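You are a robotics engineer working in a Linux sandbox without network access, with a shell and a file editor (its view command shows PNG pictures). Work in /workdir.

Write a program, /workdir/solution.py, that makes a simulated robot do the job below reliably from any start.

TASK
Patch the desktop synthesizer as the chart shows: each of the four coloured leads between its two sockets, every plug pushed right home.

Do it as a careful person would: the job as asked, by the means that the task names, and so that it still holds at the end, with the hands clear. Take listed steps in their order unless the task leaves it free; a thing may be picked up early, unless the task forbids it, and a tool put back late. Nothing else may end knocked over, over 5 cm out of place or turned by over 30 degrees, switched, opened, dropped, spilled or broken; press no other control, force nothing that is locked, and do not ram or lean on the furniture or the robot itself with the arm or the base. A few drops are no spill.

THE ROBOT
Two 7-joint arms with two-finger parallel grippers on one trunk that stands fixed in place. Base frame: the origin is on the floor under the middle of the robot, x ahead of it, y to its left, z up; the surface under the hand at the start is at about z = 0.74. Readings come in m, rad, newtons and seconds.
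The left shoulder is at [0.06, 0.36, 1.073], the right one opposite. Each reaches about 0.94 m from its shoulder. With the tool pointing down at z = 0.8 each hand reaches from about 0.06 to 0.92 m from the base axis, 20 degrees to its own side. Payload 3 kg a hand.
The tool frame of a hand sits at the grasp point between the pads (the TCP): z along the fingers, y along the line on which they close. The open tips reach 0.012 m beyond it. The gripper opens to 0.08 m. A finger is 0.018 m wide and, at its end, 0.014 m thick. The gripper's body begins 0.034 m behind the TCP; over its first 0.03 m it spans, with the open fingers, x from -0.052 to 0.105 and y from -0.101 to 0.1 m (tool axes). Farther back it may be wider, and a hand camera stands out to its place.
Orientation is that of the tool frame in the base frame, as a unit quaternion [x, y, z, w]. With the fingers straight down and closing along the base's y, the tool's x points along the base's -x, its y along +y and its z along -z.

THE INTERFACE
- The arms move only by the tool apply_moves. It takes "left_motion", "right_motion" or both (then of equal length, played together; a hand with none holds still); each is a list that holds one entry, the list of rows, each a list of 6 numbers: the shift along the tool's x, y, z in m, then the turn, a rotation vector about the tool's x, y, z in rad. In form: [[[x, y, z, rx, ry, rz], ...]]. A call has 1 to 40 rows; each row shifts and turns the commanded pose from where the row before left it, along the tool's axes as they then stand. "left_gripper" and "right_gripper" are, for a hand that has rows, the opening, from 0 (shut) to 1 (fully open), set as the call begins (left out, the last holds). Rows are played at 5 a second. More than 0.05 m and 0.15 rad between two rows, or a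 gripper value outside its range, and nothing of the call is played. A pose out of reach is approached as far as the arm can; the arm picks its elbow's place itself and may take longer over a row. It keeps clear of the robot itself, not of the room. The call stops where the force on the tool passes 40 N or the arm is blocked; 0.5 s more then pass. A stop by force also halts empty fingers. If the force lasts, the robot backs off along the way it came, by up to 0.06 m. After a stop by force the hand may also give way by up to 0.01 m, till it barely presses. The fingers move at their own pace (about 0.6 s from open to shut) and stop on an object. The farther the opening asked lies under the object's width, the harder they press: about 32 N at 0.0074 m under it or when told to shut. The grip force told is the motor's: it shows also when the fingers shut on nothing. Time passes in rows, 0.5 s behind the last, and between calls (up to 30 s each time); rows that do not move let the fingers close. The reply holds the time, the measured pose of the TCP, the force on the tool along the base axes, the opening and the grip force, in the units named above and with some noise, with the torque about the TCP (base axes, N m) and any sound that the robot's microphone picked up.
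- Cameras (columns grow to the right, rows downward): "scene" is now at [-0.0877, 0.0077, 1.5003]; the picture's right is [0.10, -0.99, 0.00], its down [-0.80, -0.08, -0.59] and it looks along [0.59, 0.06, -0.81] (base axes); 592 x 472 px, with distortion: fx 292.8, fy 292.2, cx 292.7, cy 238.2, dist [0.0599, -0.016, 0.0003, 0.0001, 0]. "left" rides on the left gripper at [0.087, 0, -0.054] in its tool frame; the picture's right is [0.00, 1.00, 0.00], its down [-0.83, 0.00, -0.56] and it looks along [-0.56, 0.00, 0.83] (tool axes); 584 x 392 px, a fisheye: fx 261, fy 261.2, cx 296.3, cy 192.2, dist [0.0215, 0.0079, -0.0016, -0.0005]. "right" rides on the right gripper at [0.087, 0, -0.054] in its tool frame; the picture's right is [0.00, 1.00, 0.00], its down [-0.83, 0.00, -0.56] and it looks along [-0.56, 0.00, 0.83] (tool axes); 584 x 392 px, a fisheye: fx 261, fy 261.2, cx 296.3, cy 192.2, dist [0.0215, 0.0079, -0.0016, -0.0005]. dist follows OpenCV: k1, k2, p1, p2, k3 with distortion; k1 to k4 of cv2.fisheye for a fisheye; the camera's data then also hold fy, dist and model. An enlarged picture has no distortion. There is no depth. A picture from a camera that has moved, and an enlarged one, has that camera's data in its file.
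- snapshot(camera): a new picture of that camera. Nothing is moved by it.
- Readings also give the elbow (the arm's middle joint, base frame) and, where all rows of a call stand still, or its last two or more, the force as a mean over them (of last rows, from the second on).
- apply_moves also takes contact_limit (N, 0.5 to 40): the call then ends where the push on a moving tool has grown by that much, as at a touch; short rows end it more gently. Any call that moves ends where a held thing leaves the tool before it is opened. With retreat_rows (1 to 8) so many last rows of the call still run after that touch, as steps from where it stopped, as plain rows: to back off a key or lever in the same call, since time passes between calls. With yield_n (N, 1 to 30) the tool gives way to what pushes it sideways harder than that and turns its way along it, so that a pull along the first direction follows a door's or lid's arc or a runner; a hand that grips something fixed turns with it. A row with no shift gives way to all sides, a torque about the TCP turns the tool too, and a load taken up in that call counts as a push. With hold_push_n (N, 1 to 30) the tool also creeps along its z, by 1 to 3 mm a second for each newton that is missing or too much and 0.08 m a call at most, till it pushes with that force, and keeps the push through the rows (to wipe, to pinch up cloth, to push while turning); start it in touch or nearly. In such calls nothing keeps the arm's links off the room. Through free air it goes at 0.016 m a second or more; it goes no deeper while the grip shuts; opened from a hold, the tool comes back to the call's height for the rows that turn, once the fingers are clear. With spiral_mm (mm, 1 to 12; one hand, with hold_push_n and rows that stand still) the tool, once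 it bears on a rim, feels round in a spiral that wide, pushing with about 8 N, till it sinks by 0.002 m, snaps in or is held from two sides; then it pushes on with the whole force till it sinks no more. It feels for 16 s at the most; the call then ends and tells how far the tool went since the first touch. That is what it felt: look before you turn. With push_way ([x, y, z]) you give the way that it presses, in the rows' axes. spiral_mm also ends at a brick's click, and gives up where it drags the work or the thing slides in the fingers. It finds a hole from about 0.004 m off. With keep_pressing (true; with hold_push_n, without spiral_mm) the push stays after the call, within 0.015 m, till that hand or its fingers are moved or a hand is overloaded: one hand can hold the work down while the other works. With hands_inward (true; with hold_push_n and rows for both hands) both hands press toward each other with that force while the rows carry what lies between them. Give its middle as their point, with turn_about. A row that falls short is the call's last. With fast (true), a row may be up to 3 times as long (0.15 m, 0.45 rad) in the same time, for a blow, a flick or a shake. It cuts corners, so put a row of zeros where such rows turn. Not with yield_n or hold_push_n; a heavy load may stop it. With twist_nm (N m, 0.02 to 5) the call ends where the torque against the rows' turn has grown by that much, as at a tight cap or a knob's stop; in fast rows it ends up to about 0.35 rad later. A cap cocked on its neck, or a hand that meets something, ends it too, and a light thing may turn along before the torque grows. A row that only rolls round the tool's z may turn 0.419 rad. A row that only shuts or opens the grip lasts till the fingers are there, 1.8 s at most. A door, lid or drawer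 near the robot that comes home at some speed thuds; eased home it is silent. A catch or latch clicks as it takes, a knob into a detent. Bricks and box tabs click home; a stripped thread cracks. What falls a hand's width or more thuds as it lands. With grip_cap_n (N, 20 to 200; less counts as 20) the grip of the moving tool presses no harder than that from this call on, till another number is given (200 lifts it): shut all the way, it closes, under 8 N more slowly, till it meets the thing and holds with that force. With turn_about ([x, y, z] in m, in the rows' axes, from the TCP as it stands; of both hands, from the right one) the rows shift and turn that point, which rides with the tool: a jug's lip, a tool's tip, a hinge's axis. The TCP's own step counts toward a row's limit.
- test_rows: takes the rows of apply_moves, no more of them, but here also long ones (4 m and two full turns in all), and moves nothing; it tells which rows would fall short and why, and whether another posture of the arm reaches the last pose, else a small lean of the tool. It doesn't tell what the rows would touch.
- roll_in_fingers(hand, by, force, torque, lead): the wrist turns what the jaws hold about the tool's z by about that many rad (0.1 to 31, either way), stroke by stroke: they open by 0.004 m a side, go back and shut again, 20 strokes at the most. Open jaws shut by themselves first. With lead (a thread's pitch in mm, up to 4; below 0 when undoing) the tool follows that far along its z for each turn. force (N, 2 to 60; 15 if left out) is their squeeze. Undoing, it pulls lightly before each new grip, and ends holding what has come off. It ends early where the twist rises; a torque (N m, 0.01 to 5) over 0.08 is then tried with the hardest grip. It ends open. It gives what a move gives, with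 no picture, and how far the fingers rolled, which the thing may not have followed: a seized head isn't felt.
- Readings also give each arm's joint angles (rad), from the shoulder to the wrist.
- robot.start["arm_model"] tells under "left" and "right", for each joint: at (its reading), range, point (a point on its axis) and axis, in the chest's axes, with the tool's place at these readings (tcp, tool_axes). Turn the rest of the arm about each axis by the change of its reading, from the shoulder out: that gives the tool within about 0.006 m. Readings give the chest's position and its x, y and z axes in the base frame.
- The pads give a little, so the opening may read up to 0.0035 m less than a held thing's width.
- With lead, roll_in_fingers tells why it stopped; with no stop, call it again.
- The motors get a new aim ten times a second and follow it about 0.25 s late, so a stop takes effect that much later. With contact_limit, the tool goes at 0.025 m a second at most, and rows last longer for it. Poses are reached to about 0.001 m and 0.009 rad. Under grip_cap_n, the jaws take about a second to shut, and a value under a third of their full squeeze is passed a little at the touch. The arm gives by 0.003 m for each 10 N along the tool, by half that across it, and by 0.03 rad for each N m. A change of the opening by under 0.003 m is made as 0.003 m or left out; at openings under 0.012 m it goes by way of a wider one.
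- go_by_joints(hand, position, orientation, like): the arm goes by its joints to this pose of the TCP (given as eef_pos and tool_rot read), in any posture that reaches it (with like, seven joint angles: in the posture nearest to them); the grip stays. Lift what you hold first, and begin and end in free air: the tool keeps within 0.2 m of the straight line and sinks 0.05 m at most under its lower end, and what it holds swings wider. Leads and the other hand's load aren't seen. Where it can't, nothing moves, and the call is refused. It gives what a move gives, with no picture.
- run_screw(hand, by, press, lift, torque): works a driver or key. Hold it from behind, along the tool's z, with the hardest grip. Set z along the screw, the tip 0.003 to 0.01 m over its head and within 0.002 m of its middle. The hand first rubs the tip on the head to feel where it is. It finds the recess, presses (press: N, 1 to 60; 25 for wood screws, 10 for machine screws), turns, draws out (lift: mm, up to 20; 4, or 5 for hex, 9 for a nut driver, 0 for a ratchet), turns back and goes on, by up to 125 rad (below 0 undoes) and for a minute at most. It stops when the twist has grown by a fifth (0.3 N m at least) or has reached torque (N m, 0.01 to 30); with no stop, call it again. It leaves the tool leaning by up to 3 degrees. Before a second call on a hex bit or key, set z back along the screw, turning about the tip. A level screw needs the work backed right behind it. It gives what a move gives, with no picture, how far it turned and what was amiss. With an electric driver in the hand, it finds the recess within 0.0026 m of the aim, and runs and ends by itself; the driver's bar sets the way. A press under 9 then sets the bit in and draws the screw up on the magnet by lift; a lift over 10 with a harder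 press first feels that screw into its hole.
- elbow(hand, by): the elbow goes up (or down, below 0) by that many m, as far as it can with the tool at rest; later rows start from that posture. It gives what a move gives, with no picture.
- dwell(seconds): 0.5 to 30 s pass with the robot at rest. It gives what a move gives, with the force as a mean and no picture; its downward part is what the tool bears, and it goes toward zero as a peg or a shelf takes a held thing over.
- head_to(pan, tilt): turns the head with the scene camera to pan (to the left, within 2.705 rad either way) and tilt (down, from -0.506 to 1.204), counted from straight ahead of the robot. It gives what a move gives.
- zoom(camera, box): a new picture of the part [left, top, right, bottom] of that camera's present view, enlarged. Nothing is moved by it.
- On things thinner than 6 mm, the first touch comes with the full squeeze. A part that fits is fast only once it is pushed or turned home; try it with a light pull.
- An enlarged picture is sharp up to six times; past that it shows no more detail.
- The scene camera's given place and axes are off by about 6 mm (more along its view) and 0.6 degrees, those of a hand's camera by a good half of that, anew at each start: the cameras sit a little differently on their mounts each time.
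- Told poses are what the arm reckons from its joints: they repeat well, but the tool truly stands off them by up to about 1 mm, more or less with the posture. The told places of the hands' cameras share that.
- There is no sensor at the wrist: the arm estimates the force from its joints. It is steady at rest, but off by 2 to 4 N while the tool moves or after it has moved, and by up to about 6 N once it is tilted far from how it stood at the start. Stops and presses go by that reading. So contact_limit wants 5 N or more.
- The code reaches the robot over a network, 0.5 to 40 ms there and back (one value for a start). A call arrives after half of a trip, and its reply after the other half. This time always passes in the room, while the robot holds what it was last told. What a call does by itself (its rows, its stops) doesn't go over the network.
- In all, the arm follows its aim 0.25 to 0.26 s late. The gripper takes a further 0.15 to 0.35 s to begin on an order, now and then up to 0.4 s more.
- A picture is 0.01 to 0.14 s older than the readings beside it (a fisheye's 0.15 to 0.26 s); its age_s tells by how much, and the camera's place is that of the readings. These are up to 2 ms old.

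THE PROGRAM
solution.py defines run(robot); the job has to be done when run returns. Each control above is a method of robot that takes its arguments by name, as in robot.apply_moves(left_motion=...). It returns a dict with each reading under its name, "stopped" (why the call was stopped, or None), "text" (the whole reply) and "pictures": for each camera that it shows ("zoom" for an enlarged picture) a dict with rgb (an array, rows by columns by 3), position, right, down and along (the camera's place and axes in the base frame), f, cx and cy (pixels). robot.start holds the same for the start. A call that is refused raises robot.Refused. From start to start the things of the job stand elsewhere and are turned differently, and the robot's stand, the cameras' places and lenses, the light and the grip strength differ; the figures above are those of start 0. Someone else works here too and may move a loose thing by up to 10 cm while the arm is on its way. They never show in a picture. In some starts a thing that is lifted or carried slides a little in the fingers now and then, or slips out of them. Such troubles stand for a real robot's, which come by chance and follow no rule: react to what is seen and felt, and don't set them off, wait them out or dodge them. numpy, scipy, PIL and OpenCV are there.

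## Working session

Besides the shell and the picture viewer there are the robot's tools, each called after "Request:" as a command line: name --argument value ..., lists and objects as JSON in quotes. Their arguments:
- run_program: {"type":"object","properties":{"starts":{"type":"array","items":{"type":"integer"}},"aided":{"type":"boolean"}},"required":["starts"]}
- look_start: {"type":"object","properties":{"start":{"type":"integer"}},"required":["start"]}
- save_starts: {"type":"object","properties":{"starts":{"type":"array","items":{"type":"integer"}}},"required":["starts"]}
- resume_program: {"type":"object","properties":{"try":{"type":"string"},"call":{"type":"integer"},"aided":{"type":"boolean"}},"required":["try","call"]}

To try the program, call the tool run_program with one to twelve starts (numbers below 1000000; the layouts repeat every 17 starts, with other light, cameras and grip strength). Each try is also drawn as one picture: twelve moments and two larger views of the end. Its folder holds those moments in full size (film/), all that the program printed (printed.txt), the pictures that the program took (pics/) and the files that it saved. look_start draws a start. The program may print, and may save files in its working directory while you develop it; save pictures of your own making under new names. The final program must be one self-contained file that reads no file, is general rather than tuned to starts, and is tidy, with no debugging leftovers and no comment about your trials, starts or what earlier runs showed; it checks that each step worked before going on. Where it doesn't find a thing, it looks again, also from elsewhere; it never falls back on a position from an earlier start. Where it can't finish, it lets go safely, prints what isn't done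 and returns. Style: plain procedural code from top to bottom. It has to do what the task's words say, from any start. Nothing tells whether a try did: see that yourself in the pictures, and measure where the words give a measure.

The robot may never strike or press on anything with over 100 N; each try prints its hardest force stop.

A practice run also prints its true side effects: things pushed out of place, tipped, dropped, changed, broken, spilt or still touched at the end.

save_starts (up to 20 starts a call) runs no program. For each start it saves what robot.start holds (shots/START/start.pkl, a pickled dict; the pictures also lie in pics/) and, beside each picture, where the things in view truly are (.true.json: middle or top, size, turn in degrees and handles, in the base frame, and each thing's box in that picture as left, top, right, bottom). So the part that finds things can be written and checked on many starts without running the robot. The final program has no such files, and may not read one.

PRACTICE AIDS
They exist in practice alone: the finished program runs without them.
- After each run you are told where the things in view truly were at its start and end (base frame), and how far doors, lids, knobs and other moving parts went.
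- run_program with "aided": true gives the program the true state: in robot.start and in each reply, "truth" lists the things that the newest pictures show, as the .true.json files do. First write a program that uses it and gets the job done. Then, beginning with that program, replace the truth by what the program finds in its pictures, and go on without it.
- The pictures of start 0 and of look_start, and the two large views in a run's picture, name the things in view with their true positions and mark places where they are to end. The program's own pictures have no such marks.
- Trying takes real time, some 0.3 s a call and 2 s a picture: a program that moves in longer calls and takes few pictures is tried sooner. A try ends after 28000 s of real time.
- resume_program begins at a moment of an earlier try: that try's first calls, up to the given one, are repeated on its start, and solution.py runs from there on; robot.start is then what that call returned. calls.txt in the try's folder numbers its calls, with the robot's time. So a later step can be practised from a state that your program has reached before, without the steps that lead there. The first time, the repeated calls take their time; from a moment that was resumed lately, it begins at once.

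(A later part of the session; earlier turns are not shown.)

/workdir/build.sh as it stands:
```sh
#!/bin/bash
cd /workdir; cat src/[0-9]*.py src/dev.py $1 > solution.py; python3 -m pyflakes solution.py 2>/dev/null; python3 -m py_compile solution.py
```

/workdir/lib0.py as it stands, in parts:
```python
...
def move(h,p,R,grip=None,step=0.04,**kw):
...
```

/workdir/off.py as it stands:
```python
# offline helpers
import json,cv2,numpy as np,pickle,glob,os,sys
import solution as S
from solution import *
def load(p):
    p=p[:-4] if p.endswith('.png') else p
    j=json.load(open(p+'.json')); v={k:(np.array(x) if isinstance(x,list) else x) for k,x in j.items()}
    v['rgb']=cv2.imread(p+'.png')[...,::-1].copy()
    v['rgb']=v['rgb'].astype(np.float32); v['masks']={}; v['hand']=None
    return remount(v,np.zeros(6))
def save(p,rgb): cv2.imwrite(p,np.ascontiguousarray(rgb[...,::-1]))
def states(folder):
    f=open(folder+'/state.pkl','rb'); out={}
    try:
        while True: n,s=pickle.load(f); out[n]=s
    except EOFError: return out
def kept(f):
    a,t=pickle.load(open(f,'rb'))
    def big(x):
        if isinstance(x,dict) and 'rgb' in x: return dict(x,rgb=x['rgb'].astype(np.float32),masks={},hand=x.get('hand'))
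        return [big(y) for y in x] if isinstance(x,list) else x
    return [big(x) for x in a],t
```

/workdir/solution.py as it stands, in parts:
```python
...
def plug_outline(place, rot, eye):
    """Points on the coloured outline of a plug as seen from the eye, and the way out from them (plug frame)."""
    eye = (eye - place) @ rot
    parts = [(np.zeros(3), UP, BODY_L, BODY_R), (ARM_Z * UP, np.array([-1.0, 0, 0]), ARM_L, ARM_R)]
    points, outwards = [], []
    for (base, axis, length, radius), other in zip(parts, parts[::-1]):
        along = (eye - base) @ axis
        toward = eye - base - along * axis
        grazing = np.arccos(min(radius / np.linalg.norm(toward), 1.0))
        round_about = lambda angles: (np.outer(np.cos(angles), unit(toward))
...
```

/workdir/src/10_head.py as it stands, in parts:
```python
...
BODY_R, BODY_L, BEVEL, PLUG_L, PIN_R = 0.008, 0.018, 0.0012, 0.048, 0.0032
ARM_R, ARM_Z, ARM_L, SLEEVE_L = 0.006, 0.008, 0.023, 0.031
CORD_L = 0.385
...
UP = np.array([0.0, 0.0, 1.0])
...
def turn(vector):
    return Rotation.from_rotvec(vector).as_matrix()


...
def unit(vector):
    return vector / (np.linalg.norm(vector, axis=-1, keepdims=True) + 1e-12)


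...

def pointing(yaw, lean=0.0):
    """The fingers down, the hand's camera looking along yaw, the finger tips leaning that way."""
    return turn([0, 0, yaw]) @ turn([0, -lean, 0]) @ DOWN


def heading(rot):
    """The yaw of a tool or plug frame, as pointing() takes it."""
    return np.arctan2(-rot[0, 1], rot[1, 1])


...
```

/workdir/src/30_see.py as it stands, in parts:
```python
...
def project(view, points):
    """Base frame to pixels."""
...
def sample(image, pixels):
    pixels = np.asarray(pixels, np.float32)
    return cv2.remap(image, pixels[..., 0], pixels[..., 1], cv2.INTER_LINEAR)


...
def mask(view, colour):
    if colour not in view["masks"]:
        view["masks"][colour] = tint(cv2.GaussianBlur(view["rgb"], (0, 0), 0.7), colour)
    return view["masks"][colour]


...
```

View /workdir/m.png

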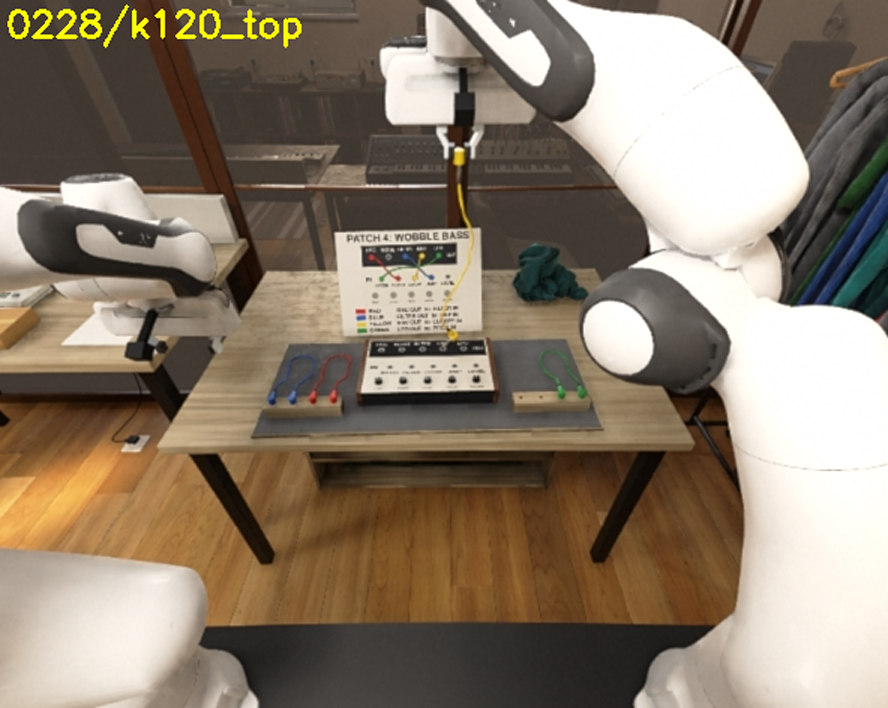

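```bash
cd /workdir && cat > src/40_plug.py <<'E'
# ---------------------------------------------------------------- finding a plug

def plug_outline(place, rot, eye):
    """Points on the coloured outline of a plug as seen from the eye, and the way out from them (plug frame)."""
    eye = (eye - place) @ rot
    parts = [(np.zeros(3), UP, BODY_L, BODY_R), (ARM_Z * UP, np.array([-1.0, 0, 0]), ARM_L, ARM_R)]
    points, outwards = [], []
    for (base, axis, length, radius), other in zip(parts, parts[::-1]):
        along = (eye - base) @ axis
        toward = eye - base - along * axis
        grazing = np.arccos(min(radius / np.linalg.norm(toward), 1.0))
        round_about = lambda angles: (np.outer(np.cos(angles), unit(toward))
                                      + np.outer(np.sin(angles), np.cross(axis, unit(toward))))
        depths = np.arange(0.0015, length - 0.001, 0.0015)
        outward = [np.repeat(round_about([grazing, -grazing]), len(depths), axis=0)]
        edge = [base + np.outer(np.tile(depths, 2), axis) + radius * outward[0]]
        for end, cap, cap_shows in ((base, -axis, along < 0), (base + length * axis, axis, along > length)):
            angles = np.arange(-np.pi, np.pi, 0.0015 / radius)
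            normals = round_about(angles[(abs(angles) < grazing) != cap_shows])
            rim = end - BEVEL * cap + (radius - BEVEL) * normals
            out = unit(np.cross(np.cross(axis, normals), rim - eye))
            outward.append(out * np.sign((out * (normals + cap)).sum(axis=1, keepdims=True)))
            edge.append(rim + BEVEL * outward[-1])
        edge, outward = np.vstack(edge), np.vstack(outward)
        sight = (edge + 0.0005 * outward)[:, None] + unit(edge - eye)[:, None] * steps(0.03, 0.001)[:, None]
        depth = (sight - other[0]) @ other[1]
        aside = np.linalg.norm(sight - other[0] - depth[..., None] * other[1], axis=-1)
        free = ~((depth > 0) & (depth < other[2]) & (aside < other[3])).any(axis=1)
        points.append(edge[free])
        outwards.append(outward[free])
    return np.vstack(points), np.vstack(outwards)


def agreement(view, colour, place, rot, shifts, probe, pin_weight):
    """For each shift of a plug, how much of its head's outline and of its pin's two sides lies on edges."""
    def either_side(image, points, outward):
        return [sample(image, project(view, (points + side * outward) @ rot.T + place + shifts[:, None]))
                for side in (-probe, probe)]

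    inner, outer = either_side(mask(view, colour), *plug_outline(place, rot, view["eye"]))
    score = (inner - outer).mean(axis=1)
    if pin_weight:
        across = np.tile([[1], [-1]], (16, 1)) * unit(np.cross(UP, (view["eye"] - place) @ rot))
        along = np.outer(np.linspace(BODY_L + 0.002, PLUG_L - 0.004, 32), UP)
        inner, outer = either_side(view["rgb"], along + PIN_R * across, across / 2)
        contrast = abs(inner - outer).sum(axis=2) / (inner + outer + 20).sum(axis=2)
        score += pin_weight * np.minimum(contrast / 0.1, 1).mean(axis=1)
    return score


def best_fit(views, colour, point, rots, shifts, probe, pin_weight=0.0):
    """Of all these axes and shifts of a plug whose head has its middle at the point, the one that the views show.

    Gives the head's middle, the axes and the score.
    """
    scores = np.array([np.mean([agreement(view, colour, point - HEAD_Z * rot[:, 2], rot, shifts, probe, pin_weight)
                                for view in views], axis=0) for rot in rots])
    which, where = np.unravel_index(np.argmax(scores), scores.shape)
    return point + shifts[where], rots[which], scores[which, where]


def closer_fit(views, colour, point, rot, freedom, pin_weight=0.0):
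    """Improve a fit in ever smaller steps; freedom marks the plug's axes along and about which it may move."""
    shifts = spread(*[steps(2 * free, 1) for free in freedom[:3]])
    turns = np.vstack([np.zeros(3)] + [way * axis for axis in np.eye(3)[np.array(freedom[3:]) > 0] for way in (1, -1)])
    for step in (0.001, 0.001, 0.0005, 0.0005, 0.0005, 0.00025, 0.00025):
        point, rot, score = best_fit(views, colour, point, rot @ turn(turns * step * 70), shifts @ rot.T * step,
                                     0.0004 + step, pin_weight)
    return point, rot, score


E
python3 - <<'E'
p='/workdir/src/10_head.py'; s=open(p).read()
s=s.replace("ARM_R, ARM_Z, ARM_L, SLEEVE_L = 0.006, 0.008, 0.023, 0.031","ARM_R, ARM_Z, ARM_L, HEAD_Z = 0.006, 0.008, 0.023, 0.009")
s=s.replace('''def pointing(''','''def steps(span, step):
    """Even steps from -span to span."""
    return np.arange(-round(span / step), round(span / step) + 1) * step


def spread(*axes):
    """Every combination of the values on the axes, one to a row."""
    return np.stack(np.meshgrid(*axes, indexing="ij"), -1).reshape(-1, len(axes))


def pointing(''',1)
open(p,'w').write(s)
E
./build.sh; cat > t.py <<'E'
from off import *
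import time
S.note=lambda *a:None
yaws=[pointing(y) for y in np.radians(np.arange(-180,180,15))]
out=[]
for f in sorted(glob.glob('runs/020_start*/k*_seated.pkl')+glob.glob('runs/019_start1[013]/k*_seated.pkl')):
    (view,colour,mouth),truth=kept(f)
    t=time.time()
    tr=min([x for x in truth if x['name']==colour+' angled plug'],key=lambda x:np.linalg.norm(x['centre']-mouth))
    p,r,sc=best_fit([view],colour,mouth+HEAD_Z*UP,yaws,spread([0],[0],np.arange(-.002,.014,.001)),0.0012)
    p,r,sc=closer_fit([view],colour,p,r,[0,0,1,0,0,1])
    out.append((round(tr['centre'][2],3),round((p-mouth)[2]*1000-9,2),round(float(sc),2),round(np.degrees(heading(r))-tr['yaw']-90),colour[0],f[5:-11]))
for o in sorted(out): print(*o,end=' | ')
print(time.time()-t)
E
python3 t.py
```

```text
0.797 -1.0 0.63 3 y 019_start11/k192 | 0.797 -0.75 0.71 3 b 020_start3/k142 | 0.797 -0.75 0.83 1 b 020_start1/k236 | 0.797 -0.75 0.86 2 g 019_start13/k146 | 0.797 -0.75 0.94 2 r 020_start11/k310 | 0.797 -0.75 0.96 2 r 019_start11/k068 | 0.797 -0.5 0.4 -8 r 020_start2/k078 | 0.797 -0.5 0.5 3 b 019_start11/k216 | 0.797 -0.5 0.55 3 b 020_start2/k126 | 0.797 -0.5 0.65 3 r 020_start1/k301 | 0.797 -0.5 0.71 2 g 020_start1/k204 | 0.797 -0.5 0.72 3 b 020_start6/k145 | 0.797 -0.5 0.72 3 r 020_start6/k077 | 0.797 -0.5 0.8 2 y 020_start1/k107 | 0.797 -0.5 0.82 1 r 019_start13/k172 | 0.797 -0.5 0.82 3 r 019_start10/k170 | 0.797 -0.5 0.84 2 r 020_start11/k082 | 0.797 -0.5 0.84 3 g 020_start1/k170 | 0.797 -0.5 0.88 1 y 020_start13/k107 | 0.797 -0.5 0.94 3 b 019_start10/k120 | 0.797 -0.5 0.95 0 y 020_start3/k109 | 0.797 -0.5 0.95 1 r 020_start1/k076 | 0.797 -0.5 0.96 1 r 019_start13/k068 | 0.797 -0.5 0.98 1 r 020_start3/k077 | 0.797 -0.5 1.0 0 g 020_start13/k173 | 0.797 -0.25 0.34 3 b 020_start11/k244 | 0.797 -0.25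 0.67 2 g 019_start10/k247 | 0.797 -0.25 0.71 2 b 020_start11/k149 | 0.797 -0.25 0.74 2 g 019_start13/k254 | 0.797 -0.25 0.76 2 g 020_start3/k175 | 0.797 -0.25 0.78 2 b 020_start6/k243 | 0.797 -0.25 0.79 1 y 020_start1/k268 | 0.797 -0.25 0.83 1 g 020_start13/k206 | 0.797 -0.25 0.84 1 g 019_start11/k143 | 0.797 -0.25 0.84 1 y 020_start11/k276 | 0.797 -0.25 0.88 0 y 020_start6/k277 | 0.797 -0.25 0.95 1 y 019_start11/k093 | 0.797 -0.25 0.97 0 g 020_start11/k180 | 0.797 -0.25 0.98 3 b 019_start13/k120 | 0.797 -0.25 0.99 3 b 020_start1/k138 | 0.797 0.0 0.58 3 b 020_start2/k185 | 0.797 0.0 0.82 2 g 019_start10/k144 | 0.797 0.0 0.82 2 y 020_start3/k318 | 0.797 0.0 0.83 1 b 020_start13/k238 | 0.797 0.0 0.88 2 y 020_start6/k111 | 0.797 0.0 0.9 0 g 020_start3/k205 | 0.797 0.0 0.9 2 y 020_start2/k217 | 0.797 0.0 0.91 1 y 020_start13/k269 | 0.797 0.0 0.95 1 g 020_start6/k208 | 0.797 0.0 0.97 0 g 020_start6/k178 | 0.797 0.0 0.97 1 g 020_start11/k211 | 0.797 0.0 0.99 1 r 019_start10/k068 | 0.797 0.25 0.8 2 r 020_start13/k075 | 0.797 0.25 0.99 1 y 020_start11/k116 | 0.797 0.25 0.99 3 b 020_start13/k140 | 0.798 0.5 0.37 3 g 019_start11/k243 | 0.8 2.75 0.84 1 r 020_start3/k351 | 0.8 3.75 0.52 4 r 020_start6/k309 | 0.801 3.0 0.68 2 r 020_start13/k301 | 0.802 3.75 0.8 2 y 019_start13/k200 | 0.803 6.0 0.78 2 y 019_start10/k196 | 0.807 9.0 0.77 1 b 019_start13/k227 | 0.809 10.5 0.9 1 r 019_start11/k168 | 0.04110264778137207
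```

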